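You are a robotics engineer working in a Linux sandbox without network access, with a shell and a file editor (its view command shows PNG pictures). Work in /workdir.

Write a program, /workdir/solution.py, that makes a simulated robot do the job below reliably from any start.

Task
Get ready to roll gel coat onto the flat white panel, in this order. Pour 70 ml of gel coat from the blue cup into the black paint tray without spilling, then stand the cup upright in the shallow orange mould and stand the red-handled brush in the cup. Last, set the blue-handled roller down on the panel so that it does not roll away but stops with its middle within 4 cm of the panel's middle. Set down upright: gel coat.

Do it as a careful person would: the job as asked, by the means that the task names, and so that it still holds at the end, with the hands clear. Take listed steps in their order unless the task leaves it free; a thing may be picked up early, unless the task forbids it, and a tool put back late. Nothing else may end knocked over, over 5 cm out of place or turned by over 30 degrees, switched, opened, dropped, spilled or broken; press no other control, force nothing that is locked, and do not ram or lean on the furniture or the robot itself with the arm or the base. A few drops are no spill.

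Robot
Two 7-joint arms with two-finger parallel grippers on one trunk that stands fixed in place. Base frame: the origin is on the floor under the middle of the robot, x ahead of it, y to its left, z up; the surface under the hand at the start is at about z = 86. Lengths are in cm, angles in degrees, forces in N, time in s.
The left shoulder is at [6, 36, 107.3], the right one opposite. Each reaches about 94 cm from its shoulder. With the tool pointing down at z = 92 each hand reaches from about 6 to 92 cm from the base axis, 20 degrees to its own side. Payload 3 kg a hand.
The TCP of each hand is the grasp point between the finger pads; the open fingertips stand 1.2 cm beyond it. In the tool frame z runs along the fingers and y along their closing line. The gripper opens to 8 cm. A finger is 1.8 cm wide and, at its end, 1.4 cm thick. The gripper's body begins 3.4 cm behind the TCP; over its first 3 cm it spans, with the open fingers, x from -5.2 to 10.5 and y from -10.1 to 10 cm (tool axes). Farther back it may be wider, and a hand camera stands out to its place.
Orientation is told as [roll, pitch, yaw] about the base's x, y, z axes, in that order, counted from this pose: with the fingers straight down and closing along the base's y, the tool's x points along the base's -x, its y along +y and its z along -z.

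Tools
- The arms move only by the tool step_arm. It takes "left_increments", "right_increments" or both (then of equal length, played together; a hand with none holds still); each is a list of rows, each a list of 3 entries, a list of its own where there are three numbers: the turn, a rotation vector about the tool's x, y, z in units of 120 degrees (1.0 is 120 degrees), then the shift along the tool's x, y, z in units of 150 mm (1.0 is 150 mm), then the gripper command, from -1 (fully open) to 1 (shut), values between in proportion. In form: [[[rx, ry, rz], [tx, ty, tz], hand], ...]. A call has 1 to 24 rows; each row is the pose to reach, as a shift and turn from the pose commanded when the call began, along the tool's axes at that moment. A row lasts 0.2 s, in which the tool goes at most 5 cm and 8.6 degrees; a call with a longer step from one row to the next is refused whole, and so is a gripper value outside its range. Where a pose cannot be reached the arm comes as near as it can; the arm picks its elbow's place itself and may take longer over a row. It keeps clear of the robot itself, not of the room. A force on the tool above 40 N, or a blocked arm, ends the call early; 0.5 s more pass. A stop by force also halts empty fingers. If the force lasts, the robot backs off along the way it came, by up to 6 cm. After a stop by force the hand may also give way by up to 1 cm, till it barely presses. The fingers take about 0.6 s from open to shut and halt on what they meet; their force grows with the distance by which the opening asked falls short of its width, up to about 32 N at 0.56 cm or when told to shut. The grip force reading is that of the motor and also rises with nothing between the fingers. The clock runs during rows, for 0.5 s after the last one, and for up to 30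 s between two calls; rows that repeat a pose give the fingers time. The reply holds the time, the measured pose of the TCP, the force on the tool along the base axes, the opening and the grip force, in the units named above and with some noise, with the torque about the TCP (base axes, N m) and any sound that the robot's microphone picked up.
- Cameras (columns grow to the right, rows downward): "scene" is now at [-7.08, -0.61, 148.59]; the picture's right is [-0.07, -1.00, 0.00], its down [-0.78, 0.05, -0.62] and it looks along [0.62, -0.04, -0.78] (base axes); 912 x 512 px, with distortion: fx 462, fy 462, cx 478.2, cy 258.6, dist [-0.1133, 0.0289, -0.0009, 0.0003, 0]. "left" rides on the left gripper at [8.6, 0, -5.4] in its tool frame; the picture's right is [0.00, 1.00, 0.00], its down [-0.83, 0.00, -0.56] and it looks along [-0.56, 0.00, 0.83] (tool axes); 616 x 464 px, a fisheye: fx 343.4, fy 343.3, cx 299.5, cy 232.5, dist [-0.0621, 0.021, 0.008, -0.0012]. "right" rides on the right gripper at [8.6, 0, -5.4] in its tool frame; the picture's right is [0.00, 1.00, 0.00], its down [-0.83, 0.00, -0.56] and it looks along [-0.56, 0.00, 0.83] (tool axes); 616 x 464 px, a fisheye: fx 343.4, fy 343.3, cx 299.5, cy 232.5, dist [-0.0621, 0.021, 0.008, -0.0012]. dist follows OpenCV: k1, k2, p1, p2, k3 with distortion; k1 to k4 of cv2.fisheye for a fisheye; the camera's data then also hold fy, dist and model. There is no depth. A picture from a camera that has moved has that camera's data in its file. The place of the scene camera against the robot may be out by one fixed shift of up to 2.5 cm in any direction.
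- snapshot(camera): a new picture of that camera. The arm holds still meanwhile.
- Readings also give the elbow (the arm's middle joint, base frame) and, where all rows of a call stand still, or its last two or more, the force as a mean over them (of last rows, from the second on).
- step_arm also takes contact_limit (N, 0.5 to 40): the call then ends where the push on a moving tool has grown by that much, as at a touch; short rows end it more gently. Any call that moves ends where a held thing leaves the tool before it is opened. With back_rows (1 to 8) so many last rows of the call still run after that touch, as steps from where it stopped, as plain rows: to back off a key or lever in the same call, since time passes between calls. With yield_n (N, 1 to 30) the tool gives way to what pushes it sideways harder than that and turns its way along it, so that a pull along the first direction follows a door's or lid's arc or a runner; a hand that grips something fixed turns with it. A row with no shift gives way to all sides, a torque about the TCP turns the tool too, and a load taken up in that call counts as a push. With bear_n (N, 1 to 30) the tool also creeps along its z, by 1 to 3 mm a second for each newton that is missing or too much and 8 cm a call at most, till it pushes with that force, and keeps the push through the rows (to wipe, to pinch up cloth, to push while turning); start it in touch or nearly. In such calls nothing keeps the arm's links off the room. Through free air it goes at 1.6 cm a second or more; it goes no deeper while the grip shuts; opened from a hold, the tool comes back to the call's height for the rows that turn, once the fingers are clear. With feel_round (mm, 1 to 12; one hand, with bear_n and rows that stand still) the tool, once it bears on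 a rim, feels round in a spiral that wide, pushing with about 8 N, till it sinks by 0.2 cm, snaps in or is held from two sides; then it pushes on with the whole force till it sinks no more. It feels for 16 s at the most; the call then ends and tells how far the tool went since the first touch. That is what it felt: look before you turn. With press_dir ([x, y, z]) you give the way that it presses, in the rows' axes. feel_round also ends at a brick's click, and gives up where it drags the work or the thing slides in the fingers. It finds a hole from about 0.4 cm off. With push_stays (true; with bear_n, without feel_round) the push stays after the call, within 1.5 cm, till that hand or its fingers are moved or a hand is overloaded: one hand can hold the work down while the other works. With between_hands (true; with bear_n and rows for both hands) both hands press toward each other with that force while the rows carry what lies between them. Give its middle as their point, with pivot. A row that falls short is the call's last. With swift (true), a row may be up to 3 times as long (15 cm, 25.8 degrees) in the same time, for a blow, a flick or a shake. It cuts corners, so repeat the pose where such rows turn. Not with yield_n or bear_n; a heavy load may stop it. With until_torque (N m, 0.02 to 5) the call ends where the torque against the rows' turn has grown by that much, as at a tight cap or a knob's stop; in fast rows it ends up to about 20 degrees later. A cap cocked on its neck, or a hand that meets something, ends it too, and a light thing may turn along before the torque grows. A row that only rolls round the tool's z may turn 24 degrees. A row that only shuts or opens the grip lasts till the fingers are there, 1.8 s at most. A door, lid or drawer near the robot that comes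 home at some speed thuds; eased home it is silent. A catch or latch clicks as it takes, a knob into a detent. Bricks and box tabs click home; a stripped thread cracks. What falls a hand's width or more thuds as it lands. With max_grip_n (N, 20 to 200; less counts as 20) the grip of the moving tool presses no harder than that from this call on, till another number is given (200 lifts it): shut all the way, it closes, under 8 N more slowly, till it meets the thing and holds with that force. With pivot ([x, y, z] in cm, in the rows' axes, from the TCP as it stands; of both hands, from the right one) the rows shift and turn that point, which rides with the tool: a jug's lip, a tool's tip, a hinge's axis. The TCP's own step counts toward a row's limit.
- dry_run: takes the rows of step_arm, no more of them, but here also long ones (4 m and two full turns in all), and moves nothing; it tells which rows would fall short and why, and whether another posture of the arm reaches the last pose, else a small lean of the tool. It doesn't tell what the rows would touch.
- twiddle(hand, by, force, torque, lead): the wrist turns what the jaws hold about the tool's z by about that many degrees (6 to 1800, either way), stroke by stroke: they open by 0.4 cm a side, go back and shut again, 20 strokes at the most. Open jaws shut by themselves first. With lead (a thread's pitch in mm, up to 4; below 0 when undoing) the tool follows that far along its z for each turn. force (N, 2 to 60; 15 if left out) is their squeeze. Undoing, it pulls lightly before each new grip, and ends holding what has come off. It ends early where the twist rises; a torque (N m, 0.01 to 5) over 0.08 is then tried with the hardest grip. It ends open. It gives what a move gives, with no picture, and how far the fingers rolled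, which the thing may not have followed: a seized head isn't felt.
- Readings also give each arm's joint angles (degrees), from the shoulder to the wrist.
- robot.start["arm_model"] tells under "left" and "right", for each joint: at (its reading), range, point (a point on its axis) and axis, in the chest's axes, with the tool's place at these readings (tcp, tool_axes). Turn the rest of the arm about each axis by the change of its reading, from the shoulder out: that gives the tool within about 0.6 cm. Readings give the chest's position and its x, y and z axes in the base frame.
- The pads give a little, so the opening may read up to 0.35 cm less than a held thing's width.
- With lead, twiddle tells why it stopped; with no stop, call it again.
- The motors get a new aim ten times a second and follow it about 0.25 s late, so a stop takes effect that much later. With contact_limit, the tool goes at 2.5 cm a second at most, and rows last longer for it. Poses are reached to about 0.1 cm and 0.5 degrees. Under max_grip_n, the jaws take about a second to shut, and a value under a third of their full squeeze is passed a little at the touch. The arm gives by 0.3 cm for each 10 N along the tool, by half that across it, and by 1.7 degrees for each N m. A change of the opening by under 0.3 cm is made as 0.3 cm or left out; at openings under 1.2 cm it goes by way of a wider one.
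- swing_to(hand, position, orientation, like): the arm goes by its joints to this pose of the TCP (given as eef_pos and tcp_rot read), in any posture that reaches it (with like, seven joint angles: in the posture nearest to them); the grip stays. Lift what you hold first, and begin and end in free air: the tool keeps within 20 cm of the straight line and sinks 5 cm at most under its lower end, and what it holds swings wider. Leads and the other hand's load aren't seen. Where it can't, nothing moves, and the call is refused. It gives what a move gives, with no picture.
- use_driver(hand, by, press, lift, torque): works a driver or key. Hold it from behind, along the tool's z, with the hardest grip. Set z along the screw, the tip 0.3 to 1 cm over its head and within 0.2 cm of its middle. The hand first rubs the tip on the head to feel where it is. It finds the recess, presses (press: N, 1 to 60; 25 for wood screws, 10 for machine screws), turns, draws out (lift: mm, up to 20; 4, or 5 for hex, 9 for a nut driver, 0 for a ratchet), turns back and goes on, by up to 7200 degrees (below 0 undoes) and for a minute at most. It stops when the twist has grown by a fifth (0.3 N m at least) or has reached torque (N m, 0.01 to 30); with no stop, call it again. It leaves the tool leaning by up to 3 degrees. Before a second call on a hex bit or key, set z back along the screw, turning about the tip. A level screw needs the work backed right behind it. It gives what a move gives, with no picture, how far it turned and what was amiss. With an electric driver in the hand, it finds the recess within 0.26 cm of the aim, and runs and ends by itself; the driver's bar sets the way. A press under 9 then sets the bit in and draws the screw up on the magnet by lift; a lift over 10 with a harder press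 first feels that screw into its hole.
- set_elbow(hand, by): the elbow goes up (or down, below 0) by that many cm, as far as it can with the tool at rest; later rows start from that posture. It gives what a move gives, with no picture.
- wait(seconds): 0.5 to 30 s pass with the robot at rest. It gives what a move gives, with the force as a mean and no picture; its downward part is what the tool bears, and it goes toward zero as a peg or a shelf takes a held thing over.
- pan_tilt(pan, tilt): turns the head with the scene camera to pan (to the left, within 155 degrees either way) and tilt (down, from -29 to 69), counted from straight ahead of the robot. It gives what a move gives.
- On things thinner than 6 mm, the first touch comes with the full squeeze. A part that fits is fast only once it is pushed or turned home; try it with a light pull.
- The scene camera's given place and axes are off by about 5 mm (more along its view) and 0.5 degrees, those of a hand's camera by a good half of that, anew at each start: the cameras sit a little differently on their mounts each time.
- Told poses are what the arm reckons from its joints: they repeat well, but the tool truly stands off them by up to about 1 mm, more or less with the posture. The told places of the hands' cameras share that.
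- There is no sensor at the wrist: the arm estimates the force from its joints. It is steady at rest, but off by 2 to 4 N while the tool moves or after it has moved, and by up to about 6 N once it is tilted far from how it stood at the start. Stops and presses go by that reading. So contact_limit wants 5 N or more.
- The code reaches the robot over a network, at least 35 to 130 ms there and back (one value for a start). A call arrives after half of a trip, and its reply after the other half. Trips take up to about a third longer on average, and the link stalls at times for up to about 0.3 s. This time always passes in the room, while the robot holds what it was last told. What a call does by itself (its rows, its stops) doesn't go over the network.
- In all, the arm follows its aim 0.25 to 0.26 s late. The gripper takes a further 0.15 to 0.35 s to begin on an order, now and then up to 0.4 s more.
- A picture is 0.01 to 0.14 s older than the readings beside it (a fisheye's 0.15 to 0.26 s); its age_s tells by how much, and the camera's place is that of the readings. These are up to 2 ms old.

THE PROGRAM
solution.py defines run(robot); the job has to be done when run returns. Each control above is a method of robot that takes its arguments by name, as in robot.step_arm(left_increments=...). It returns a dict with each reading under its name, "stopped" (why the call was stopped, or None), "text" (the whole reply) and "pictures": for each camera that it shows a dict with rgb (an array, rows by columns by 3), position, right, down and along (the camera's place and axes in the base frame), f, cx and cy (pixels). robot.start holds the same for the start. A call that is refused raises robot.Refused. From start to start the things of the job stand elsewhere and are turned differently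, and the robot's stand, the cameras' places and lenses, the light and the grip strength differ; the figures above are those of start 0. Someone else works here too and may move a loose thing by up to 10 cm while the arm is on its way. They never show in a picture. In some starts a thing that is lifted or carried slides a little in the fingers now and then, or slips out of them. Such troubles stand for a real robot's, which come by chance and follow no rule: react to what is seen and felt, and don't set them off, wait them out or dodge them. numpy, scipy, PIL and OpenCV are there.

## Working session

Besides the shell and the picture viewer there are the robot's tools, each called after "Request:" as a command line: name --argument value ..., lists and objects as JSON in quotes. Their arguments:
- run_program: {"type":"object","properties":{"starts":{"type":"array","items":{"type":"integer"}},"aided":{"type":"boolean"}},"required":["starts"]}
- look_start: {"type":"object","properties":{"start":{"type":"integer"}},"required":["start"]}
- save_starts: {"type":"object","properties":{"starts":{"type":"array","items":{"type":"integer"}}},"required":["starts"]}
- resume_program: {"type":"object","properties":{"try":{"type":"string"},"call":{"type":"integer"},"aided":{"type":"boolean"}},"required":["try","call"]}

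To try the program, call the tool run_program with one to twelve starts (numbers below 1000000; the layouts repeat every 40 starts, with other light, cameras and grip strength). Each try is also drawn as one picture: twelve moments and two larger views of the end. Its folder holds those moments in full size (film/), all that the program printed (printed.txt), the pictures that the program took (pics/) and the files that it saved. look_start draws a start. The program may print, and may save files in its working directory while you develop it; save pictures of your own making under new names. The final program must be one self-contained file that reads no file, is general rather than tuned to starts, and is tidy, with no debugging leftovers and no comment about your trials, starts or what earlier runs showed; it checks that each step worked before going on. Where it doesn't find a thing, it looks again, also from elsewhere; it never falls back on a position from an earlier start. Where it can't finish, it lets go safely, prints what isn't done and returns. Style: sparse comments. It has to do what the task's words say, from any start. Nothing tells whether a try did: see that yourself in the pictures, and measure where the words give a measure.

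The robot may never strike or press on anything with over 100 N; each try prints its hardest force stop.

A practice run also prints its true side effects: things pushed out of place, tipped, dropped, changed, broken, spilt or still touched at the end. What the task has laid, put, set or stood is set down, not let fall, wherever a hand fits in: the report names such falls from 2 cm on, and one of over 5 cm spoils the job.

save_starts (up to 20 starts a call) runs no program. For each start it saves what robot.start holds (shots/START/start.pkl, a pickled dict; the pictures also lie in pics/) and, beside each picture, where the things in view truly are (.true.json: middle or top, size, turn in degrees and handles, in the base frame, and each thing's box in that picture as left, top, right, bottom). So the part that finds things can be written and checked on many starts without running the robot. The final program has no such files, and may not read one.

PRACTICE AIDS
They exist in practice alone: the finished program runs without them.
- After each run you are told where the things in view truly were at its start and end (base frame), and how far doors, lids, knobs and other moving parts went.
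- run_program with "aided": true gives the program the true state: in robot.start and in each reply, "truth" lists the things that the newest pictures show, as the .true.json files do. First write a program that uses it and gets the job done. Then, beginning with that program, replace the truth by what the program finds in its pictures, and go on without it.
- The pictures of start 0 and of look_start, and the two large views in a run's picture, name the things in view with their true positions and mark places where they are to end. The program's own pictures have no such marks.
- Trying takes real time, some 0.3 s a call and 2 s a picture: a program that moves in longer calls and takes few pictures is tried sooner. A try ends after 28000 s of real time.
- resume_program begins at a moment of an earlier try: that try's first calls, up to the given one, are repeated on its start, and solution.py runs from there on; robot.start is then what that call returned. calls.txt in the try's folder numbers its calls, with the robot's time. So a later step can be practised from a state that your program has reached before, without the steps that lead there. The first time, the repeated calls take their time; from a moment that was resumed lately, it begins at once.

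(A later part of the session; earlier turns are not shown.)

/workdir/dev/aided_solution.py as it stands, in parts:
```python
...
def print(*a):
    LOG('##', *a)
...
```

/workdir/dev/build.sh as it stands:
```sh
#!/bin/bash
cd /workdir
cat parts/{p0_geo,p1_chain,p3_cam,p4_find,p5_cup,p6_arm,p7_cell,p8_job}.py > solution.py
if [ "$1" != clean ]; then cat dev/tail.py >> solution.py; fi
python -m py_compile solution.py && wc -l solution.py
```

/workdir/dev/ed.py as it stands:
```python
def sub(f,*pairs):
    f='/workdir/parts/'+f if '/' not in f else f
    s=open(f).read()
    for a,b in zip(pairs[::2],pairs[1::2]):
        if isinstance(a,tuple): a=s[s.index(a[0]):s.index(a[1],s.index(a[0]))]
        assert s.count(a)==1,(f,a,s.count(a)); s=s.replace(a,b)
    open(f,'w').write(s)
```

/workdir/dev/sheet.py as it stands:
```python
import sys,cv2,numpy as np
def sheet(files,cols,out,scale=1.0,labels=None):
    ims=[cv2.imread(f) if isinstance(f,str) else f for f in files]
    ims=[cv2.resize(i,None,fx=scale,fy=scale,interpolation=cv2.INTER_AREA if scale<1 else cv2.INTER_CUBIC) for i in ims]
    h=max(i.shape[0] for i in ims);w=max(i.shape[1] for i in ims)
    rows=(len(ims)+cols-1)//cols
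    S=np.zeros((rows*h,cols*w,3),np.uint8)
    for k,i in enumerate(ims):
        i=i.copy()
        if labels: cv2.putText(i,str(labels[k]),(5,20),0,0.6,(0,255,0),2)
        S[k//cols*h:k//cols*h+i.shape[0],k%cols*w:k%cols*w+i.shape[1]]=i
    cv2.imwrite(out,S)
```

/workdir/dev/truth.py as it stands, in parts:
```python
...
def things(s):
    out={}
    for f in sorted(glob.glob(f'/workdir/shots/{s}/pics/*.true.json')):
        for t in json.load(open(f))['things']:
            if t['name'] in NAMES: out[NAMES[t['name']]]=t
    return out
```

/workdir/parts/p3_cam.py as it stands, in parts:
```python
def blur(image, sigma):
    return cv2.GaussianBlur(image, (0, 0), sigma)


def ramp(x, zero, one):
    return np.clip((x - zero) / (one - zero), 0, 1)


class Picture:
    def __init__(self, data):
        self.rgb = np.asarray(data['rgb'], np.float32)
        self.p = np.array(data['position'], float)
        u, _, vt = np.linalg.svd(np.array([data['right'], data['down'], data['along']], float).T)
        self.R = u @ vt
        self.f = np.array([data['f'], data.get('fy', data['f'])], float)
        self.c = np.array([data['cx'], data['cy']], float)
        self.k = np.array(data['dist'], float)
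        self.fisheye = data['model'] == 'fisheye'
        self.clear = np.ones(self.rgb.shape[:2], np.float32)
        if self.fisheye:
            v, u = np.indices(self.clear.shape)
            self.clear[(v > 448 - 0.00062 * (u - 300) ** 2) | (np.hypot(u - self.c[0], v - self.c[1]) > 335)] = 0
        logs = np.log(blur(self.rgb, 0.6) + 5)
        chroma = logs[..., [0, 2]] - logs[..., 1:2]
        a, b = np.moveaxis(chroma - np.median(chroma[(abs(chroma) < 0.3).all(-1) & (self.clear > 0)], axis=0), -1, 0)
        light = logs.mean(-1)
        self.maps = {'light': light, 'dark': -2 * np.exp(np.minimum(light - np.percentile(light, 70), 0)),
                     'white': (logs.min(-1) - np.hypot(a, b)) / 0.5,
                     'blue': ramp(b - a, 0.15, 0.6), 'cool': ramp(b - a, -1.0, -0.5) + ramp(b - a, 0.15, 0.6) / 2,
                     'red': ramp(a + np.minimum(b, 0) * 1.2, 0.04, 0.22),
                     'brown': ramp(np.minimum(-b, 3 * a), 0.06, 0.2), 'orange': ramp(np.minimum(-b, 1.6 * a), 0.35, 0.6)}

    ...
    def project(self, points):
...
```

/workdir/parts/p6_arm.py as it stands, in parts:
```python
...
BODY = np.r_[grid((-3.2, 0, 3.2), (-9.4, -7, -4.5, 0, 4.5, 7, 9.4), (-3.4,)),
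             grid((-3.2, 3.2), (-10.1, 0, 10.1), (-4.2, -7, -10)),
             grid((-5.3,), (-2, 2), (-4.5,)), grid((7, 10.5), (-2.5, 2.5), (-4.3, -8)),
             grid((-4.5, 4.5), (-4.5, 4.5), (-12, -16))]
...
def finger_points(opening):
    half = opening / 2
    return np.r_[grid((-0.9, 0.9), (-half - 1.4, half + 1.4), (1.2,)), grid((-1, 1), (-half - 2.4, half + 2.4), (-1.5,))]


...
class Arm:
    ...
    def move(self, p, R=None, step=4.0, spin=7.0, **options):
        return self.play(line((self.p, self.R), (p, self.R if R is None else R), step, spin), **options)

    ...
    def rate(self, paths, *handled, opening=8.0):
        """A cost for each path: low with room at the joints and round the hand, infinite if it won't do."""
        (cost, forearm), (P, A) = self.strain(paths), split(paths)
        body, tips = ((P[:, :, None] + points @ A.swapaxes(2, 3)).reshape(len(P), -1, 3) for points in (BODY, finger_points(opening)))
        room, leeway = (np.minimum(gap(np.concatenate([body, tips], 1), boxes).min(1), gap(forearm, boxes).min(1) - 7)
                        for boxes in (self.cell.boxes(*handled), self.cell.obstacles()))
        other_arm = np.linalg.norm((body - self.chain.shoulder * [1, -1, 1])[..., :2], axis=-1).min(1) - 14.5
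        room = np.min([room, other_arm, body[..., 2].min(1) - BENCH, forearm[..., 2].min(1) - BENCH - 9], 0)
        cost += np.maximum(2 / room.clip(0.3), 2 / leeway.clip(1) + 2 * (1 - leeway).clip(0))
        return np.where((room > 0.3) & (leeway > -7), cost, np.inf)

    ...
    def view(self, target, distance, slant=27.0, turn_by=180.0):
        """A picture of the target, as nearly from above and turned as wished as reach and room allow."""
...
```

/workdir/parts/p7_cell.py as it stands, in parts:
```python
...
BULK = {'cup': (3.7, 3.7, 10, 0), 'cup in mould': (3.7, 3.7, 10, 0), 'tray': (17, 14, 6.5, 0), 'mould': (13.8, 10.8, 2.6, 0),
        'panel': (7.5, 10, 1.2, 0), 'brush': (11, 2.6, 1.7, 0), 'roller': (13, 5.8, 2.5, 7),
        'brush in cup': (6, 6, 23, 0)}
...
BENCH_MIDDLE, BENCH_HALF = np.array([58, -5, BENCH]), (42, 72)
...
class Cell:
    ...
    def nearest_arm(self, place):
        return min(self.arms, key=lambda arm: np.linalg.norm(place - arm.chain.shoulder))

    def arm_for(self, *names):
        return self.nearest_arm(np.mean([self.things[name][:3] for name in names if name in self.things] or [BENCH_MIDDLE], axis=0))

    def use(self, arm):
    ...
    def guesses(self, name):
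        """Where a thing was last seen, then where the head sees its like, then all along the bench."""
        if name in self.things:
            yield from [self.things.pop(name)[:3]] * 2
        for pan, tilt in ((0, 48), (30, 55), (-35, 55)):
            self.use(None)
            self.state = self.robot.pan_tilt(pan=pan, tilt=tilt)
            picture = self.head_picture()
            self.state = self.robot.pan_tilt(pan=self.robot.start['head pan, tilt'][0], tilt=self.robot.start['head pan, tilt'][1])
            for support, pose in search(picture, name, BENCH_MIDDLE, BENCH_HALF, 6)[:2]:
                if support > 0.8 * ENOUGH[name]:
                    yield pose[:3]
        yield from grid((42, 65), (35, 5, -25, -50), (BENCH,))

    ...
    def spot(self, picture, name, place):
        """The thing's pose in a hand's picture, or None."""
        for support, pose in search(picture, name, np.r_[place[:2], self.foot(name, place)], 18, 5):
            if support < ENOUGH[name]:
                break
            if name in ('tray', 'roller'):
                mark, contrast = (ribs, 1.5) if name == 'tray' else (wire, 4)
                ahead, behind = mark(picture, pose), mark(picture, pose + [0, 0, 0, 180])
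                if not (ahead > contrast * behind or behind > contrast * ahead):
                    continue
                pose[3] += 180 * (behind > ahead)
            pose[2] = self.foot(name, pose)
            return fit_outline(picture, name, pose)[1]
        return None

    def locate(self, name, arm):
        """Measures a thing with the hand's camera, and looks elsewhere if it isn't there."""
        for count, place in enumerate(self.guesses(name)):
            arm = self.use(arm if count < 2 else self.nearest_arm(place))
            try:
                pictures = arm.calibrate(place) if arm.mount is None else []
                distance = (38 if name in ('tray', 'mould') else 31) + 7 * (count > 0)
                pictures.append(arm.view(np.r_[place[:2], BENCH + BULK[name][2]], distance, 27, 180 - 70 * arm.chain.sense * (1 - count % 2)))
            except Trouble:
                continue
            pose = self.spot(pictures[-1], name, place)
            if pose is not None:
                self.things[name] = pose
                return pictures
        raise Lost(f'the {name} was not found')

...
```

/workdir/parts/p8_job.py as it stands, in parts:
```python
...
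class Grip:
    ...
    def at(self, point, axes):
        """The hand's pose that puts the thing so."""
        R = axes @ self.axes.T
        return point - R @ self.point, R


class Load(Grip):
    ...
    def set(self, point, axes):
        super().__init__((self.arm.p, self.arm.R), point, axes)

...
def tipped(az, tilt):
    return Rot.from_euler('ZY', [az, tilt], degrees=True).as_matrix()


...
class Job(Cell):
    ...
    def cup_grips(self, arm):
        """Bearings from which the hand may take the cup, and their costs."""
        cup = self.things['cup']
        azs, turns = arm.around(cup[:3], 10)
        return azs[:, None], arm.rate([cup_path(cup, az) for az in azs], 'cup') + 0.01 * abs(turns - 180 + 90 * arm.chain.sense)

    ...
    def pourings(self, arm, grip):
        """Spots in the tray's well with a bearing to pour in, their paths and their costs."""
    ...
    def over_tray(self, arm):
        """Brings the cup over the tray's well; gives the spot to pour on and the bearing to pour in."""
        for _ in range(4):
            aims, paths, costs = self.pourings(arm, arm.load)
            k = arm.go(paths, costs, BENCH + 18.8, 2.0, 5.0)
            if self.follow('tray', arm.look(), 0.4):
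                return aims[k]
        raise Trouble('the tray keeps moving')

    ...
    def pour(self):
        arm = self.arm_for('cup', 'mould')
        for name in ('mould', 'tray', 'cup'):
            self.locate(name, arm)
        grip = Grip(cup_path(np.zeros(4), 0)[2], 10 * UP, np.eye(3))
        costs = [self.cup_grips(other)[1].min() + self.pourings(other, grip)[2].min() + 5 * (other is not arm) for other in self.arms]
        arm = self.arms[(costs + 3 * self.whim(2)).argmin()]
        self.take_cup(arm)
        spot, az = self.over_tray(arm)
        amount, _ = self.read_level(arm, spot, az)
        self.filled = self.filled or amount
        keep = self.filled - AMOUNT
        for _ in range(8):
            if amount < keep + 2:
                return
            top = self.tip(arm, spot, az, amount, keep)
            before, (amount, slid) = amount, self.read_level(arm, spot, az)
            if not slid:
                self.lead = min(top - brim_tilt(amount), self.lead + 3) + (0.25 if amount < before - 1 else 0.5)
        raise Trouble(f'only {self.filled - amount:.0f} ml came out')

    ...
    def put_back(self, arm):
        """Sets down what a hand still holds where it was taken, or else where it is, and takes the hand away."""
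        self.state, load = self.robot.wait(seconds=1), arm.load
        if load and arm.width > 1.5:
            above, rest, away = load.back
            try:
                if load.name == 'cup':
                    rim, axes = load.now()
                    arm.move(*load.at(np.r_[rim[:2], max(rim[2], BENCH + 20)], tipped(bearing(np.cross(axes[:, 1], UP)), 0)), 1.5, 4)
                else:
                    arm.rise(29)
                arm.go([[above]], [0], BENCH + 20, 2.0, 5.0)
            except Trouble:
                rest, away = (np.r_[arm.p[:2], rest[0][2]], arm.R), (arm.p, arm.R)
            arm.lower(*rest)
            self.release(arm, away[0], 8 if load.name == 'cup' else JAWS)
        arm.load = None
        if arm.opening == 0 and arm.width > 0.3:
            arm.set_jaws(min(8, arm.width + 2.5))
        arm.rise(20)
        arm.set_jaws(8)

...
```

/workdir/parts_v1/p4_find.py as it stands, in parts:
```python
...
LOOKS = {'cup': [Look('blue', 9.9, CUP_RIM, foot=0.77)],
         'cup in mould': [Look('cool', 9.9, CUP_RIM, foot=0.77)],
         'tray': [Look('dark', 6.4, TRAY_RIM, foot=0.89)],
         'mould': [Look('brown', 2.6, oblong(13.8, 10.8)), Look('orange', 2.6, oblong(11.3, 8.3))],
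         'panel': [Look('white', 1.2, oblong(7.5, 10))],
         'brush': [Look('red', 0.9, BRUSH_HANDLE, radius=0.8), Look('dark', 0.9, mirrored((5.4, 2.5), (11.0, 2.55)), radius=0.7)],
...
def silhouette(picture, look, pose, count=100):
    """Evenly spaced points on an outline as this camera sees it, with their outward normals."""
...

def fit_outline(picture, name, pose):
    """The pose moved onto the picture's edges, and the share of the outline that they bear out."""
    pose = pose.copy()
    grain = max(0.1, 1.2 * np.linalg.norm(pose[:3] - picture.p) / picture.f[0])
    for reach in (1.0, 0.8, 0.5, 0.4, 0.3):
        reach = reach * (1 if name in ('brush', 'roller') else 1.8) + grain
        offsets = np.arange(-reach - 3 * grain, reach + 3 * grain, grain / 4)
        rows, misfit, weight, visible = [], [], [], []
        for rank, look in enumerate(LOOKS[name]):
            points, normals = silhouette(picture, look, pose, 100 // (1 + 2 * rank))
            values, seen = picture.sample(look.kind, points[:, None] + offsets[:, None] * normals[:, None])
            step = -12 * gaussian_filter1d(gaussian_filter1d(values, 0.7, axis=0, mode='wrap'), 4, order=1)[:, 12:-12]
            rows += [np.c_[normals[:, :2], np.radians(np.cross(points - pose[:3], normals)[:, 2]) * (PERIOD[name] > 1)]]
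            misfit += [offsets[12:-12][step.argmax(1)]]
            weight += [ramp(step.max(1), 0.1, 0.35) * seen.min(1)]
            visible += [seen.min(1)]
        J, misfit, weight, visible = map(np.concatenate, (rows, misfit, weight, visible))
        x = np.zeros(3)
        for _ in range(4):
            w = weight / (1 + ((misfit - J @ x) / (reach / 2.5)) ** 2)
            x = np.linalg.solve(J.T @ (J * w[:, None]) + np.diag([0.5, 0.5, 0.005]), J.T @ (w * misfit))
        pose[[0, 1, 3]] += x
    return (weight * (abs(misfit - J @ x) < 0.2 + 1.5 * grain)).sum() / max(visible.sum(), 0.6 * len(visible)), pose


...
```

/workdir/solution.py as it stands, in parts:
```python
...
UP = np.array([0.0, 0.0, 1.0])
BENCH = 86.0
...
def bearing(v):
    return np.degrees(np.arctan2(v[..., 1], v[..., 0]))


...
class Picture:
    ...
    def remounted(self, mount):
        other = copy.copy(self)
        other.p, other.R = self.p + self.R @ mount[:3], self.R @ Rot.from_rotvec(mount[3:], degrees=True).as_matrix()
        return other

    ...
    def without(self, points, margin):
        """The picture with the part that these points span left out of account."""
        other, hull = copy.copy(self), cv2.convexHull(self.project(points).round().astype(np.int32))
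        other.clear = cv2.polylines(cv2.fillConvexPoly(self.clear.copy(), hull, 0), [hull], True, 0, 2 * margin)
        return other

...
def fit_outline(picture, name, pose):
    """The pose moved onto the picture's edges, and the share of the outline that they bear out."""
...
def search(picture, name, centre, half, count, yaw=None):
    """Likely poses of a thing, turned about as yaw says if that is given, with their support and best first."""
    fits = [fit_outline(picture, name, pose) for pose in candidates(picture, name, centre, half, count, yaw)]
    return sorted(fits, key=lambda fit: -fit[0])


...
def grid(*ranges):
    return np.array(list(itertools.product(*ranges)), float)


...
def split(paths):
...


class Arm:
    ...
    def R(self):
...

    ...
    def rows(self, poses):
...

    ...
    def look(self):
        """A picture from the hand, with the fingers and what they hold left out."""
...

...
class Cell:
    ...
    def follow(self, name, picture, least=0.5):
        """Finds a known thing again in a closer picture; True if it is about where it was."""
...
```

View /workdir/dev/a.png

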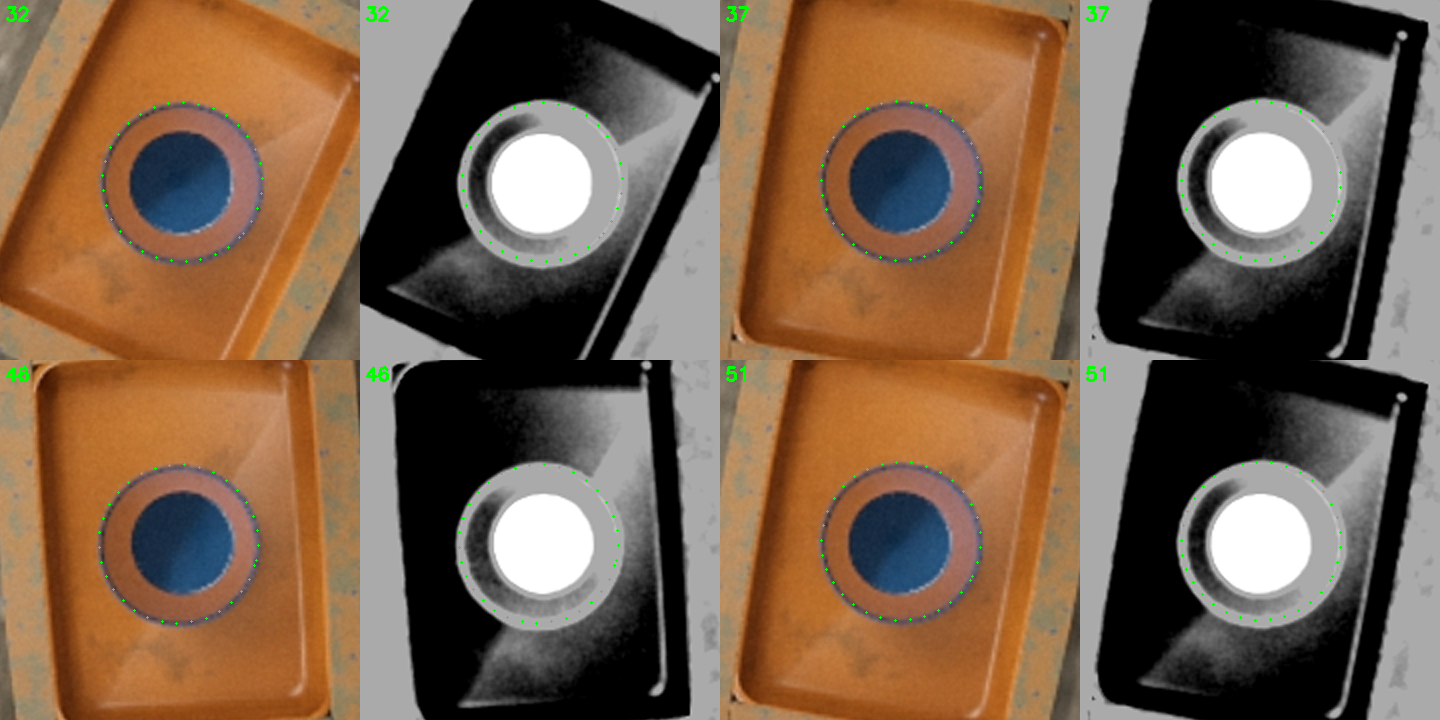

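```bash
cd /workdir; cat > dev/t_cm2.py <<'EOF'
import sys,pickle,cv2,glob,re,numpy as np; sys.path.insert(0,'/workdir/dev'); sys.path.insert(0,'/workdir')
import solution as S
np.set_printoptions(suppress=True,precision=2,linewidth=200)
def cases(name):
    out=[]
    for D in sorted(glob.glob('/workdir/runs/01[3-7]_*')+glob.glob('/workdir/runs/02*_*')):
        mounts={};last=None
        try: L=open(D+'/log.txt').read().split('\n')
        except: continue
        for l in L:
            m=re.search(r'\] snap (\d+) (\w+) (.*)',l)
            if m: last=(int(m[1]),m[2],m[3])
            m=re.search(r'camera_mount \[(.*)\]',l)
            if m: mounts[last[1]]=np.array(m[1].split(),float)
            if re.search(r'\] search '+name+r' \[',l) and last[2] and (not out or out[-1][:2]!=(D,last[0])):
                out.append((D,last[0],last[1],last[2],mounts.get(last[1])))
    return out
TN={'cup in mould':'gel coat cup','cup':'gel coat cup'}
def load(c,name):
    D,n,cam,tag,mount=c
    d=pickle.load(open(glob.glob(f'{D}/{n:02d}_*.pkl')[0],'rb'))
    t=[t for t in d.get('truth',[]) if t['name']==TN[name]]
    P=S.Picture(d['pictures'][cam])
    if mount is not None: P=P.remounted(mount)
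    if cam!='scene':
        st=d['state']; p=np.array(st[cam+'_eef_pos']); R=S.Rot.from_euler('xyz',st[cam+'_tcp_rot'],degrees=True).as_matrix()@S.AT_ZERO; half=st[cam+'_gripper_width']/2
        finger=np.r_[S.grid((-1,1),(half,half+1.5),(1.2,-0.8)),S.grid((-1.3,1.3),(half+0.5,half+3.6),(-3.4,))]
        for part in (finger,finger*[1,-1,1]): P=P.without(p+part@R.T,10)
    return P,(np.array(t[0]['centre']) if t else None)
if __name__=='__main__':
    name='cup in mould'
    rng=np.random.default_rng(0); rows={}
    for c in cases(name):
        P,t=load(c,name)
        if t is None: continue
        errs=[];sups=[]
        for k in range(4):
            start=np.r_[t[:2]+rng.normal(0,0.3*(k>0),2),86.6,0]
            s,p=S.fit_outline(P,name,start) if k<2 else S.search(P,name,start[:3],12,3)[0]
            errs.append(np.linalg.norm(p[:2]-t[:2])); sups.append(s)
        rows.setdefault(c[2]=='scene' and 'head' or c[3],[]).append((max(errs),min(sups),c[0][-12:],c[1]))
    for k,v in rows.items():
        e=np.array([x[0] for x in v]); s=np.array([x[1] for x in v])
        print(k,len(v),'err med/90/max',np.percentile(e,[50,90,100]),'sup min/10/med',np.percentile(s,[0,10,50]),[x[2:] for x in sorted(v,key=lambda x:x[1])[:3]])
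EOF
cd /tmp && time python /workdir/dev/t_cm2.py
```

```text
stand_cup 26 err med/90/max [0.09 0.11 0.16] sup min/10/med [0.92 0.95 1.  ] [('/015_start16', 24), ('/015_start10', 24), ('s/015_start9', 30)]
locate-view 34 err med/90/max [0.08 0.16 1.31] sup min/10/med [0.5  0.95 1.  ] [('/020_start17', 37), ('/020_start17', 46), ('/020_start17', 32)]
head 88 err med/90/max [1.56 2.79 3.72] sup min/10/med [0.58 0.64 0.85] [('/020_start19', 36), ('/020_start49', 44), ('/020_start17', 59)]
real	0m39.693s
user	0m31.231s
sys	0m0.625s
```

```bash
cd /workdir; cat > dev/t_cm3.py <<'EOF'
import sys; sys.path.insert(0,'/workdir/dev')
from t_cm2 import *
import inspect
src=inspect.getsource(S.fit_outline)
exec(src.replace('def fit_outline(picture, name, pose)','def fit_r(picture, name, pose, reaches)').replace('(1.0, 0.8, 0.5, 0.4, 0.3)','reaches'),S.__dict__)
orig=S.fit_outline
def two(picture,name,pose): return max((S.fit_r(picture,name,pose,r) for r in ((1.0,0.8,0.5,0.4,0.3),(0.4,0.3,0.3))),key=lambda f:f[0])
name='cup in mould'
data=[(c,*load(c,name)) for c in cases(name)]
data=[d for d in data if d[2] is not None]
def ab(P):
    logs=np.log(S.blur(P.rgb,0.6)+5); chroma=logs[...,[0,2]]-logs[...,1:2]
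    a,b=np.moveaxis(chroma-np.median(chroma[(abs(chroma)<0.3).all(-1)],axis=0),-1,0); return b-a
for c,P,t in data: P.d=ab(P); P.rgb=None; P.maps={}
r=S.ramp
maps={'old':lambda d:r(d,-1,-.5)+r(d,.15,.6)/2,'wide':lambda d:1.5*r(d,-1.1,-.05)+r(d,.15,.6)/2,'wide2':lambda d:2*r(d,-1.3,0.1),'lin':lambda d:2*r(d,-1.3,0.5)}
for mk,mf in maps.items():
  for fk,ff in (('one',orig),('two',two)):
    S.fit_outline=ff
    rng=np.random.default_rng(0); rows={}
    for c,P,t in data:
        P.maps={'cool':mf(P.d).astype(np.float32)}
        errs=[];sups=[]
        for k in range(4):
            start=np.r_[t[:2]+rng.normal(0,0.3*(k>0),2),86.6,0]
            s,p=S.fit_outline(P,name,start) if k<2 and c[2]!='scene' else S.search(P,name,start[:3],12,2)[0]
            errs.append(np.linalg.norm(p[:2]-t[:2])); sups.append(s)
            if c[2]=='scene' and k: break
        rows.setdefault(c[2]=='scene' and 'head' or c[3],[]).append((max(errs),min(sups),c[0][-12:],c[1]))
    print(mk,fk)
    for k,v in rows.items():
        e=np.array([x[0] for x in v]); s=np.array([x[1] for x in v])
        print('  ',k,len(v),'err',np.percentile(e,[50,90,100]),'sup',np.percentile(s,[0,10,50]))
EOF
cd /tmp && time python /workdir/dev/t_cm3.py
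```

```text
old one
   stand_cup 26 err [0.09 0.11 0.16] sup [0.92 0.96 1.  ]
   locate-view 34 err [0.08 0.16 1.31] sup [0.51 0.95 1.  ]
   head 88 err [1.23 2.98 5.1 ] sup [0.53 0.59 0.78]
old two
   stand_cup 26 err [0.09 0.11 0.16] sup [0.92 0.96 1.  ]
   locate-view 34 err [0.08 0.15 0.21] sup [0.89 0.96 1.  ]
   head 88 err [1.21 2.98 5.22] sup [0.55 0.59 0.78]
wide one
   stand_cup 26 err [0.08 0.12 0.15] sup [1. 1. 1.]
   locate-view 34 err [0.07 0.13 0.17] sup [1. 1. 1.]
   head 88 err [1.68 3.01 4.04] sup [0.78 0.85 0.94]
wide two
   stand_cup 26 err [0.08 0.12 0.15] sup [1. 1. 1.]
   locate-view 34 err [0.07 0.13 0.17] sup [1. 1. 1.]
   head 88 err [1.67 3.01 4.04] sup [0.78 0.86 0.94]
wide2 one
   stand_cup 26 err [0.08 0.12 0.15] sup [0.95 0.99 1.  ]
   locate-view 34 err [0.07 0.12 0.16] sup [1. 1. 1.]
   head 88 err [1.53 2.49 3.66] sup [0.64 0.78 0.82]
wide2 two
   stand_cup 26 err [0.08 0.12 0.15] sup [0.95 0.99 1.  ]
   locate-view 34 err [0.07 0.12 0.16] sup [1. 1. 1.]
   head 88 err [1.49 2.4  3.66] sup [0.64 0.79 0.83]
lin one
   stand_cup 26 err [0.08 0.12 0.15] sup [1. 1. 1.]
   locate-view 34 err [0.07 0.14 0.17] sup [0.86 1.   1.  ]
   head 88 err [1.82 3.22 4.39] sup [0.81 0.86 0.94]
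lin two
   stand_cup 26 err [0.08 0.12 0.15] sup [1. 1. 1.]
   locate-view 34 err [0.07 0.13 0.15] sup [1. 1. 1.]
   head 88 err [1.8  3.23 4.39] sup [0.81 0.86 0.94]
real	2m45.484s
user	2m17.613s
sys	0m5.144s
```

```bash
cd /workdir; python - <<'EOF'
import sys; sys.path.insert(0,'/workdir/dev')
from ed import sub
sub('p3_cam.py', "'cool': ramp(b - a, -1.0, -0.5) + ramp(b - a, 0.15, 0.6) / 2", "'cool': 1.5 * ramp(b - a, -1.1, -0.05) + ramp(b - a, 0.15, 0.6) / 2")
sub('p7_cell.py', """            return fit_outline(picture, name, pose)[1]
""", """            again, refit = fit_outline(picture, name, pose)
            return refit if again > support - 0.1 else pose
""")
sub('p8_job.py', "(0.25 if amount < before - 1 else 0.5)", "(0.12 if amount < before - 1 else 0.5)")
EOF
dev/build.sh
cat > dev/t_cm4.py <<'EOF'
import sys; sys.path.insert(0,'/workdir/dev')
from t_cm2 import *
name='cup in mould'; seen=None
for c in cases(name):
    if c[2]!='scene': seen=None; continue
    P,t=load(c,name)
    if t is None: continue
    s,p=S.search(P,name,np.r_[t[:2],86.6],16,3)[0]
    if seen is None: seen=p; print('\n',c[0][-12:],round(float(s),2),end=': ')
    else: print('%.2f/%.1f'%(s,np.linalg.norm((p-seen)[:2])),end=' ')
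EOF
cd /tmp; python /workdir/dev/t_cm4.py
```

```text
1450 solution.py

 s/013_start0 1.0: 
 s/013_start0 1.0: 
 s/013_start0 1.0: 
 s/013_start0 1.0: 0.99/0.1 0.94/0.0 
 s/013_start1 0.92: 0.94/0.1 0.78/0.3 
 /013_start14 0.94: 0.94/0.0 0.88/0.3 
 s/013_start2 0.99: 0.96/0.2 0.85/0.4 
 s/013_start3 0.92: 0.91/0.0 0.87/0.2 
 s/013_start5 1.0: 1.00/0.0 0.91/0.2 
 /014_start14 0.92: 0.92/0.0 0.85/0.4 
 /014_start15 0.93: 0.82/0.4 0.82/0.4 
 /014_start18 1.0: 1.00/0.0 0.92/0.4 
 s/014_start3 0.93: 0.96/0.1 0.87/0.2 
 s/014_start4 0.96: 
 s/014_start4 0.96: 0.96/0.0 0.84/0.5 
 s/014_start7 1.0: 1.00/0.1 0.93/0.3 
 /015_start10 0.93: 0.92/0.2 0.89/0.3 
 /015_start11 0.93: 0.92/0.5 0.89/0.3 
 /015_start12 0.95: 0.95/0.0 0.87/0.1 
 /015_start13 0.96: 0.95/0.0 0.87/0.2 
 /015_start16 1.0: 0.98/0.0 0.90/0.8 
 s/015_start6 0.99: 0.97/0.1 0.88/0.4 
 s/015_start8 0.96: 0.87/0.5 0.83/0.6 
 s/015_start9 0.95: 0.85/0.4 0.81/0.4 
 /017_start44 0.97: 0.96/0.0 0.88/0.2 
 /017_start50 0.93: 0.91/0.1 0.81/0.6 
 /020_start17 0.95: 
 /020_start17 0.95: 0.95/0.0 0.92/0.1 
 /020_start17 0.95: 
 /020_start17 0.95: 0.96/0.0 0.87/0.3 
 /020_start19 0.95: 0.95/0.0 0.92/0.2 
 /020_start49 0.96: 
 /020_start49 0.96: 0.92/0.1 0.91/0.1 
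 s/020_start9 0.96: 0.86/0.4 0.81/0.4 
```

```bash
cd /workdir; python - <<'EOF'
import glob,re,collections,numpy as np
rows=collections.defaultdict(list)
for D in sorted(glob.glob('/workdir/runs/01[4-7]_*')+glob.glob('/workdir/runs/02*_*')):
    last=None
    for l in open(D+'/log.txt'):
        m=re.search(r'\] snap (\d+) (\w+) (.*)',l)
        if m: last=(int(m[1]),m[2],m[3].strip())
        m=re.search(r'\] search ([a-z ]+) \[\(([-\d.]+),.*?\)(?:, \(([-\d.]+),)?',l)
        if m and last[1]!='scene': rows[(m[1],last[2])].append((float(m[2]),float(m[3] or 0),D[-11:],last[0]))
for k,v in sorted(rows.items()):
    v.sort(); print(k,len(v),'low',[(a,d,n) for a,b,d,n in v[:3]],'med',v[len(v)//2][0])
EOF
```

```text
Traceback (most recent call last):
  File "<stdin>", line 5, in <module>
FileNotFoundError: [Errno 2] No such file or directory: '/workdir/runs/016_start9/log.txt'
```

```bash
cd /workdir; cat > dev/t_sup.py <<'EOF'
import glob,re,collections,numpy as np,os
rows=collections.defaultdict(list)
for D in sorted(glob.glob('/workdir/runs/01[4-7]_*')+glob.glob('/workdir/runs/02*_*')):
    last=None
    if not os.path.exists(D+'/log.txt'): continue
    for l in open(D+'/log.txt'):
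        m=re.search(r'\] snap (\d+) (\w+) (.*)',l)
        if m: last=(int(m[1]),m[2],m[3].strip())
        m=re.search(r'\] search ([a-z ]+) \[\(([-\d.]+),.*?\)(?:, \(([-\d.]+),)?',l)
        if m and last[1]!='scene': rows[(m[1],last[2])].append((float(m[2]),float(m[3] or 0),D[-11:],last[0]))
for k,v in sorted(rows.items()):
    v.sort(); print(k,len(v),'low',[(a,d,n) for a,b,d,n in v[:3]],'med',v[len(v)//2][0])
EOF
python dev/t_sup.py; grep -h "snap\|follow\|search" runs/020_start49/log.txt | sed -n '/stand_brush-cup/,+14p' | cut -c1-220 | head -20
```

```text
('brush', 'locate-view') 25 low [(0.9, '/014_start3', 29), (0.92, '014_start18', 26), (0.93, '/015_start8', 26)] med 0.96
('brush', 'pick_handle-pick') 54 low [(0.23, '020_start49', 35), (0.62, '015_start11', 29), (0.9, '017_start44', 34)] med 0.97
('cup', 'locate-view') 23 low [(0.88, '015_start12', 7), (0.9, '017_start44', 7), (0.91, '017_start44', 16)] med 1.0
('cup', 'take_cup-pick') 69 low [(0.52, '014_start15', 10), (0.53, '/014_start3', 10), (0.53, '014_start18', 10)] med 1.0
('cup in mould', 'locate-view') 25 low [(0.82, '020_start17', 46), (0.92, '020_start17', 37), (0.94, '020_start17', 32)] med 1.0
('cup in mould', 'stand_cup') 20 low [(0.92, '015_start16', 24), (0.95, '/015_start9', 30), (0.95, '015_start10', 24)] med 1.0
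('mould', 'locate-view') 23 low [(0.83, '/015_start6', 5), (0.84, '014_start18', 5), (0.89, '/014_start4', 5)] med 0.91
('mould', 'stand_cup') 40 low [(0.73, '/015_start9', 29), (0.73, '014_start15', 29), (0.74, '/015_start6', 23)] med 0.81
('panel', 'lay_roller') 40 low [(0.15, '/014_start3', 65), (0.16, '/014_start3', 59), (0.17, '014_start15', 80)] med 0.35
('panel', 'locate-view') 58 low [(0.72, '015_start13', 44), (0.86, '014_start14', 66), (0.88, '/014_start7', 60)] med 1.0
('roller', 'locate-view') 65 low [(0.03, '014_start14', 56), (0.06, '014_start14', 57), (0.07, '014_start14', 54)] med 0.94
('roller', 'pick_handle-pick') 83 low [(0.73, '014_start18', 43), (0.81, '/014_start3', 52), (0.81, '/014_start3', 64)] med 0.93
('tray', 'locate-view') 23 low [(0.65, '017_start50', 6), (0.71, '015_start16', 6), (0.71, '015_start10', 6)] med 0.86
('tray', 'pour-over_tray') 20 low [(0.41, '020_start19', 12), (0.5, '014_start18', 12), (0.55, '/014_start3', 12)] med 0.66
[ 264.4 #153] snap 33 scene stand_brush-cup_from_head
[ 264.4 #153] search cup in mould [(0.93, 57.3, 29.2, 0.0), (0.5, 52.7, 27.1, 0.0), (0.12, 59.7, 19.1, 0.0)] (0.0s)
[ 275.6 #159] snap 34 left pick_handle-pick
[ 275.6 #159] search brush [(0.97, 38.4, 32.5, 104.1), (0.24, 40.8, 25.0, 75.3), (0.24, 39.0, 40.1, 89.3)] (0.1s)
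[ 275.6 #159] follow brush True [ 38.43  32.45  86.   104.07] {'centre': [38.4, 32.5, 86.8], 'yaw': 104.0, 'tilt': 0} (0.1s)
[ 278.9 #162] snap 35 left pick_handle-pick
[ 278.9 #162] search brush [(0.23, 36.2, 24.0, 99.4), (0.21, 41.4, 27.0, 140.8), (0.16, 30.7, 24.9, 64.0)] (0.1s)
[ 278.9 #162] !! follow Trouble the brush is no longer where it was
[ 306.7 #176] snap 36 left locate-view
[ 306.7 #176] search cup in mould [(1.0, 56.6, 29.9, 0.0), (0.2, 45.7, 24.6, 0.0), (0.13, 57.2, 15.8, 0.0)] (0.1s)
[ 311.8 #180] snap 37 left locate-view
[ 311.8 #180] search brush [(0.94, 36.4, 24.1, 101.8), (0.51, 38.8, 15.0, 286.1), (0.41, 55.1, 31.9, 181.2)] (0.1s)
[ 321.6 #185] snap 38 scene stand_brush-cup_from_head
[ 321.6 #185] search cup in mould [(0.93, 57.3, 29.2, 0.0), (0.48, 52.0, 26.7, 0.0), (0.13, 59.7, 19.1, 0.0)] (0.0s)
[ 334.4 #191] snap 39 left pick_handle-pick
[ 353.7 #204] snap 42 scene stand_brush-cup_from_head
[ 353.7 #204] search cup in mould [(0.9, 57.2, 29.2, 0.0), (0.51, 52.8, 27.1, 0.0), (0.13, 59.7, 19.1, 0.0)] (0.0s)
[ 357.2 #207] snap 43 left stand_brush
[ 357.2 #208] snap 44 scene stand_brush-cup_from_head
[ 357.2 #208] search cup in mould [(0.59, 55.5, 28.3, 0.0), (0.36, 52.0, 26.8, 0.0), (0.14, 59.7, 19.1, 0.0)] (0.0s)
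```

```bash
cd /workdir; cat > dev/t_tr.py <<'EOF'
import sys; sys.path.insert(0,'/workdir/dev')
from t_cm2 import *
from sheet import sheet
TN['tray']='paint tray'
ims=[];labs=[]
for c in cases('tray'):
    if (c[0][-11:],c[1]) not in [('020_start19',12),('014_start18',12),('017_start50',6),('015_start16',6)]: continue
    d=pickle.load(open(glob.glob(f'{c[0]}/{c[1]:02d}_*.pkl')[0],'rb')); t=[t for t in d['truth'] if t['name']=='paint tray'][0]
    P,_=load(c,'tray'); pose=np.r_[t['centre'][:2],86,t['yaw']]
    print(c[:4],S.fit_outline(P,'tray',pose),pose)
    pts,_=S.silhouette(P,S.LOOKS['tray'][0],pose)
    for im in (P.rgb[:,:,::-1].astype(np.uint8).copy(), cv2.cvtColor((-P.maps['dark']*127*P.clear).astype(np.uint8),cv2.COLOR_GRAY2BGR)):
        for u in P.project(pts): cv2.circle(im,(int(u[0]+.5),int(u[1]+.5)),1,(0,255,0),-1)
        ims.append(im); labs.append(c[0][-11:])
sheet(ims,4,'/workdir/dev/a.png',0.7,labs)
EOF
cd /tmp; python /workdir/dev/t_tr.py; grep -h "follow tray" /workdir/runs/020_start19/log.txt
```

```text
('/workdir/runs/014_start18', 12, 'left', 'pour-over_tray') (np.float32(0.48769432), array([ 59.93,   2.44,  86.  , 178.37])) [ 59.1   2.3  86.  178. ]
('/workdir/runs/015_start16', 6, 'left', 'locate-view') (np.float32(0.7145603), array([ 55.5 ,  -4.68,  86.  , -90.56])) [ 55.  -5.  86. -90.]
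('/workdir/runs/017_start50', 6, 'left', 'locate-view') (np.float32(0.6515772), array([ 50.49, -19.71,  86.  , -90.38])) [ 50. -20.  86. -90.]
('/workdir/runs/020_start19', 12, 'left', 'pour-over_tray') (np.float32(0.63781905), array([ 39.11, -17.41,  86.  , 173.73])) [ 38.9 -17.6  86.  173. ]
[  73.1 #53] follow tray True [ 39.11 -17.41  86.   173.74] {'centre': [38.9, -17.6, 89.2], 'yaw': 173.0, 'tilt': 0} (0.1s)
```

View /workdir/dev/a.png

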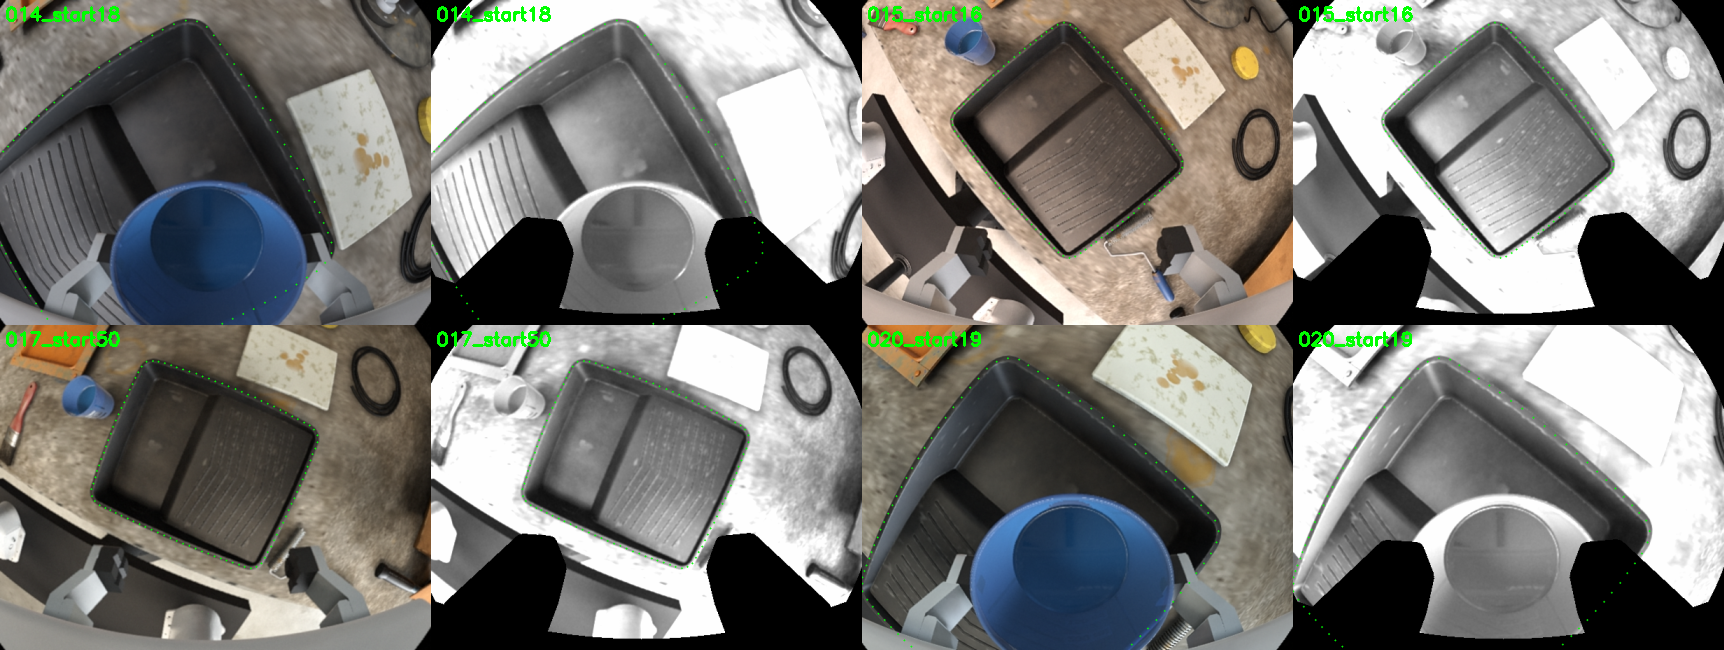

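```bash
cd /workdir; python - <<'EOF'
import sys; sys.path.insert(0,'/workdir/dev')
from ed import sub
sub('p8_job.py', "self.follow('tray', arm.look(), 0.4)", "self.follow('tray', arm.look(), 0.35)")
EOF
dev/build.sh clean; python -m pyflakes solution.py 2>&1 | head; awk 'length>130{print FILENAME": "FNR": "length}' solution.py; python - <<'EOF'
import ast,re,collections
src=open('/workdir/solution.py').read(); t=ast.parse(src)
names=set()
for n in ast.walk(t):
    if isinstance(n,(ast.FunctionDef,ast.ClassDef)): names.add(n.name)
    if isinstance(n,ast.Name) and isinstance(n.ctx,ast.Store): names.add(n.id)
    if isinstance(n,ast.Attribute) and isinstance(n.ctx,ast.Store): names.add(n.attr)
    if isinstance(n,ast.arg): names.add(n.arg)
for n in sorted(names):
    if len(re.findall(r'\b'+n+r'\b',src))<2: print('once:',n)
for f in ast.walk(t):
    if isinstance(f,ast.FunctionDef):
        st={n.id for n in ast.walk(f) if isinstance(n,ast.Name) and isinstance(n.ctx,ast.Store)}|{a.arg for a in f.args.args}
        ld={n.id for n in ast.walk(f) if isinstance(n,ast.Name) and isinstance(n.ctx,ast.Load)}
        if st-ld-{'_'}: print(f.name,st-ld-{'_'})
EOF
grep -n "#" solution.py; grep -n "open(\|print(" solution.py
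```

```text
1333 solution.py
python3.13: No module named pyflakes
solution.py: 686: 134
solution.py: 793: 132
solution.py: 840: 131
solution.py: 875: 142
solution.py: 1095: 134
solution.py: 1288: 133
release {'self'}
carry {'self'}
insertions {'self'}
262:# An outline at a height in one of a picture's maps; foot scales it where the sides show too, radius rounds its edge.
433:        # Colour differences in linear light are free of the white glint on the meniscus.
501:# Points on the gripper's body, its camera and the wrist, in the tool frame.
506:# The convex parts of what a hand may hold.
753:# Half length, half width and height of the room that a thing takes, and how far that lies ahead of its pose.
898:# How far along the tray the middle of its well lies; the ribs are on the other side.
900:# The gel is thick and stops running some degrees of tilt past the brim; till that lead is measured, a low one is taken.
902:# Grips on a lying handle: how far along it, the hand's turn from it, its lean and its roll.
766:def footprint(name, pose):
1178:        spans = np.array([footprint(name, place) for place in places])
1329:        print(f'Not done: {"; ".join(left)} ({reason}).' if left else 'All done.')
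```

```bash
cd /workdir; python - <<'EOF'
import sys; sys.path.insert(0,'/workdir/dev')
from ed import sub
sub('p6_arm.py', """        body, tips = ((P[:, :, None] + points @ A.swapaxes(2, 3)).reshape(len(P), -1, 3) for points in (BODY, finger_points(opening)))
""", """        body, tips = ((P[:, :, None] + points @ A.swapaxes(2, 3)).reshape(len(P), -1, 3)
                      for points in (BODY, finger_points(opening)))
""")
sub('p7_cell.py', """        return self.nearest_arm(np.mean([self.things[name][:3] for name in names if name in self.things] or [BENCH_MIDDLE], axis=0))
""", """        places = [self.things[name][:3] for name in names if name in self.things]
        return self.nearest_arm(np.mean(places or [BENCH_MIDDLE], axis=0))
""", """        for pan, tilt in ((0, 48), (30, 55), (-35, 55)):
""", """        usual_pan, usual_tilt = self.robot.start['head pan, tilt']
        for pan, tilt in ((0, 48), (30, 55), (-35, 55)):
""", """pan=self.robot.start['head pan, tilt'][0], tilt=self.robot.start['head pan, tilt'][1])""", """pan=usual_pan, tilt=usual_tilt)""",
"""                pictures.append(arm.view(np.r_[place[:2], BENCH + BULK[name][2]], distance, 27, 180 - 70 * arm.chain.sense * (1 - count % 2)))
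""", """                turn_by = 180 - 70 * arm.chain.sense * (1 - count % 2)
                pictures.append(arm.view(np.r_[place[:2], BENCH + BULK[name][2]], distance, 27, turn_by))
""")
sub('p8_job.py', """        costs = [self.cup_grips(other)[1].min() + self.pourings(other, grip)[2].min() + 5 * (other is not arm) for other in self.arms]
""", """        costs = [self.cup_grips(other)[1].min() + self.pourings(other, grip)[2].min() + 5 * (other is not arm)
                 for other in self.arms]
""", """                    arm.move(*load.at(np.r_[rim[:2], max(rim[2], BENCH + 20)], tipped(bearing(np.cross(axes[:, 1], UP)), 0)), 1.5, 4)
""", """                    upright = tipped(bearing(np.cross(axes[:, 1], UP)), 0)
                    arm.move(*load.at(np.r_[rim[:2], max(rim[2], BENCH + 20)], upright), step=1.5, spin=4)
""", """            if amount < keep + 2:
                return
""", """            if amount < keep + 2:
                print(f'Poured {self.filled - amount:.0f} ml.')
                return
""")
EOF
dev/build.sh clean; awk 'length>130' solution.py; cat dev/mc.py | head -60; ls runs/020_start17/pics | head -5; head -5 runs/020_start17/calls.txt
```

```text
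1340 solution.py
import sys,os; os.environ['OMP_NUM_THREADS']='1'; os.environ['OPENBLAS_NUM_THREADS']='1'
exec(open('/workdir/dev/data.py').read())
import inspect,io,contextlib
OFF={0:(0,0),1:(-10,5),2:(0,0),3:(0,-5),4:(-5,-5),5:(0,0),6:(-5,-5),7:(10,0),8:(-10,5),9:(-10,0),10:(0,-5),11:(0,0),12:(-5,5),13:(-5,5),14:(10,5),15:(-5,-5),16:(5,5),17:(0,-5),18:(10,5),19:(-5,-5)}
def fixed(s):
    B={'fan':(102.5,-8.1,-105,13.4,11,126),'jug':(83.3,53,100,8.6,6,100.5),'mc1':(84.5,39,0,3.7,3.7,96),'mc2':(86.5,29,0,3.7,3.7,96),
       'flap':(66,-74,-30,13,11,100),'carton':(70,-92,0,18,16,104),'degas':(85,80,0,14,16,112),'pump':(101,28,0,6,6,116),'wall':(130,0,0,18,150,200)}
    return {k:(x+OFF[s][0],y+OFF[s][1],*r) for k,(x,y,*r) in B.items()}
def box(n,pose):
    l,w,h,a=BULK[n]; return (*(pose[:2]+a*heading(pose[3])[:2]),pose[3],l,w,pose[2]+h)
def foot(n,pose):
    x,y,yaw,l,w,_=box(n,pose); return placed(grid(np.linspace(-l,l,9),np.linspace(-w,w,7)),np.array([x,y,86.,yaw]),0.5)
def layout(s,seed):
    if seed>=100: return disturbed(s,seed)
    T=tr(json.load(open(f'/workdir/shots/{s}/pics/000_scene.true.json'))['things'])
    W={n:np.r_[T[n]['centre'][:2],86.,T[n]['yaw']] for n in ('cup','tray','mould','brush','roller','panel')}
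    W['roller'][:3]-=7*heading(W['roller'][3])
    rng=np.random.default_rng(seed*100+s)
    for n in list(W)*(seed>0):
        for _ in range(40):
            d,a={'cup':(8,0),'tray':(3,12),'mould':(4,12),'brush':(7,180),'roller':(7,180),'panel':(3,20)}[n]
            new=W[n]+np.r_[rng.uniform(-d,d,2),0,rng.uniform(-a,a)+(n in('tray','panel','mould'))*90*rng.integers(4)]
            if n=='roller': new[:3]+=7*(heading(W[n][3])-heading(new[3]))
            pts=foot(n,new)
            if gap(pts,[box(k,v) for k,v in W.items() if k!=n]+list(fixed(s).values())).min()>(2.5 if n=='cup' else 1) and pts[:,0].min()>25.5+OFF[s][0] and (n!='panel' or new[0]<79+OFF[s][0]) and (n!='mould' or new[0]<67+OFF[s][0]): W[n]=new; break
    return W
def disturbed(s,seed):
    W=layout(s,0); rng=np.random.default_rng(seed*100+s)
    for n in ('cup','brush','roller'):
        for _ in range(40):
            new=W[n]+np.r_[rng.uniform(4,10)*heading(rng.uniform(0,360)),rng.uniform(-20,20)]; pts=foot(n,new)
            if gap(pts,[box(k,v) for k,v in W.items() if k!=n]+list(fixed(s).values())).min()>(2.5 if n=='cup' else 1.5) and pts[:,0].mean()>27+OFF[s][0]: W[n]=new; break
    return W
class Fake:
    class Refused(Exception): pass
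    def __init__(s,k,W):
        s.start=pickle.load(open(f'/workdir/shots/{k}/start.pkl','rb')); s.W=W; s.fix=fixed(k); s.C={a:Chain(s.start,a) for a in('left','right')}
        s.q={a:s.C[a].q0.copy()[None] for a in s.C}; s.w={'left':8.,'right':8.}; s.t=0; s.near={}; s.held={}; s.log=[]
    def pose(s,a): p,R,*_=s.C[a].forward(s.q[a]); return p[0],R[0]
    def state(s,stopped=None):
        r={'stopped':stopped,'clock':s.t}
        for a in s.C:
            p,R=s.pose(a); r.update({a+'_eef_pos':p,a+'_tcp_rot':Rot.from_matrix(R@AT_ZERO).as_euler('xyz',degrees=True),a+'_joint angles':s.q[a][0],a+'_gripper_width':s.w[a]})
        return r
    def ik(s,a,q,p,R):
        C=s.C[a]
        for k in range(6):
            t,Rn,pts,ax=C.forward(q); e=np.r_[(p-t[0])/100,Rot.from_matrix(R@Rn[0].T).as_rotvec()*0.5]
            if np.linalg.norm(e)<3e-4: break
            J=np.c_[np.cross(ax[0],t[0]-pts[0])/100,ax[0]*0.5].T; free=np.ones(7)
            for _ in range(2):
                Jf=J*free; d=np.degrees(Jf.T@np.linalg.solve(Jf@Jf.T+1e-5*np.eye(6),e)); hit=(q[0]+d>C.hi)|(q[0]+d<C.lo)
                if not hit.any(): break
                free[hit]=0
            q=np.clip(q+d/max(1,abs(d).max()/12),C.lo,C.hi)
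        return q,np.linalg.norm(e)*100
    def rowsof(s,kw):
        a='left' if 'left_increments' in kw else 'right'; return a,kw[a+'_increments']
    def dry_run(s,**kw):
        a,rows=s.rowsof(kw); p,R=s.pose(a); q=s.q[a]; last=np.zeros(6)
000_left.json
000_left.png
000_right.json
000_right.png
000_scene.json
1 0.1 s dry_run
2 5.0 s step_arm
3 6.8 s swing_to
4 6.8 s dry_run
5 10.2 s step_arm
```

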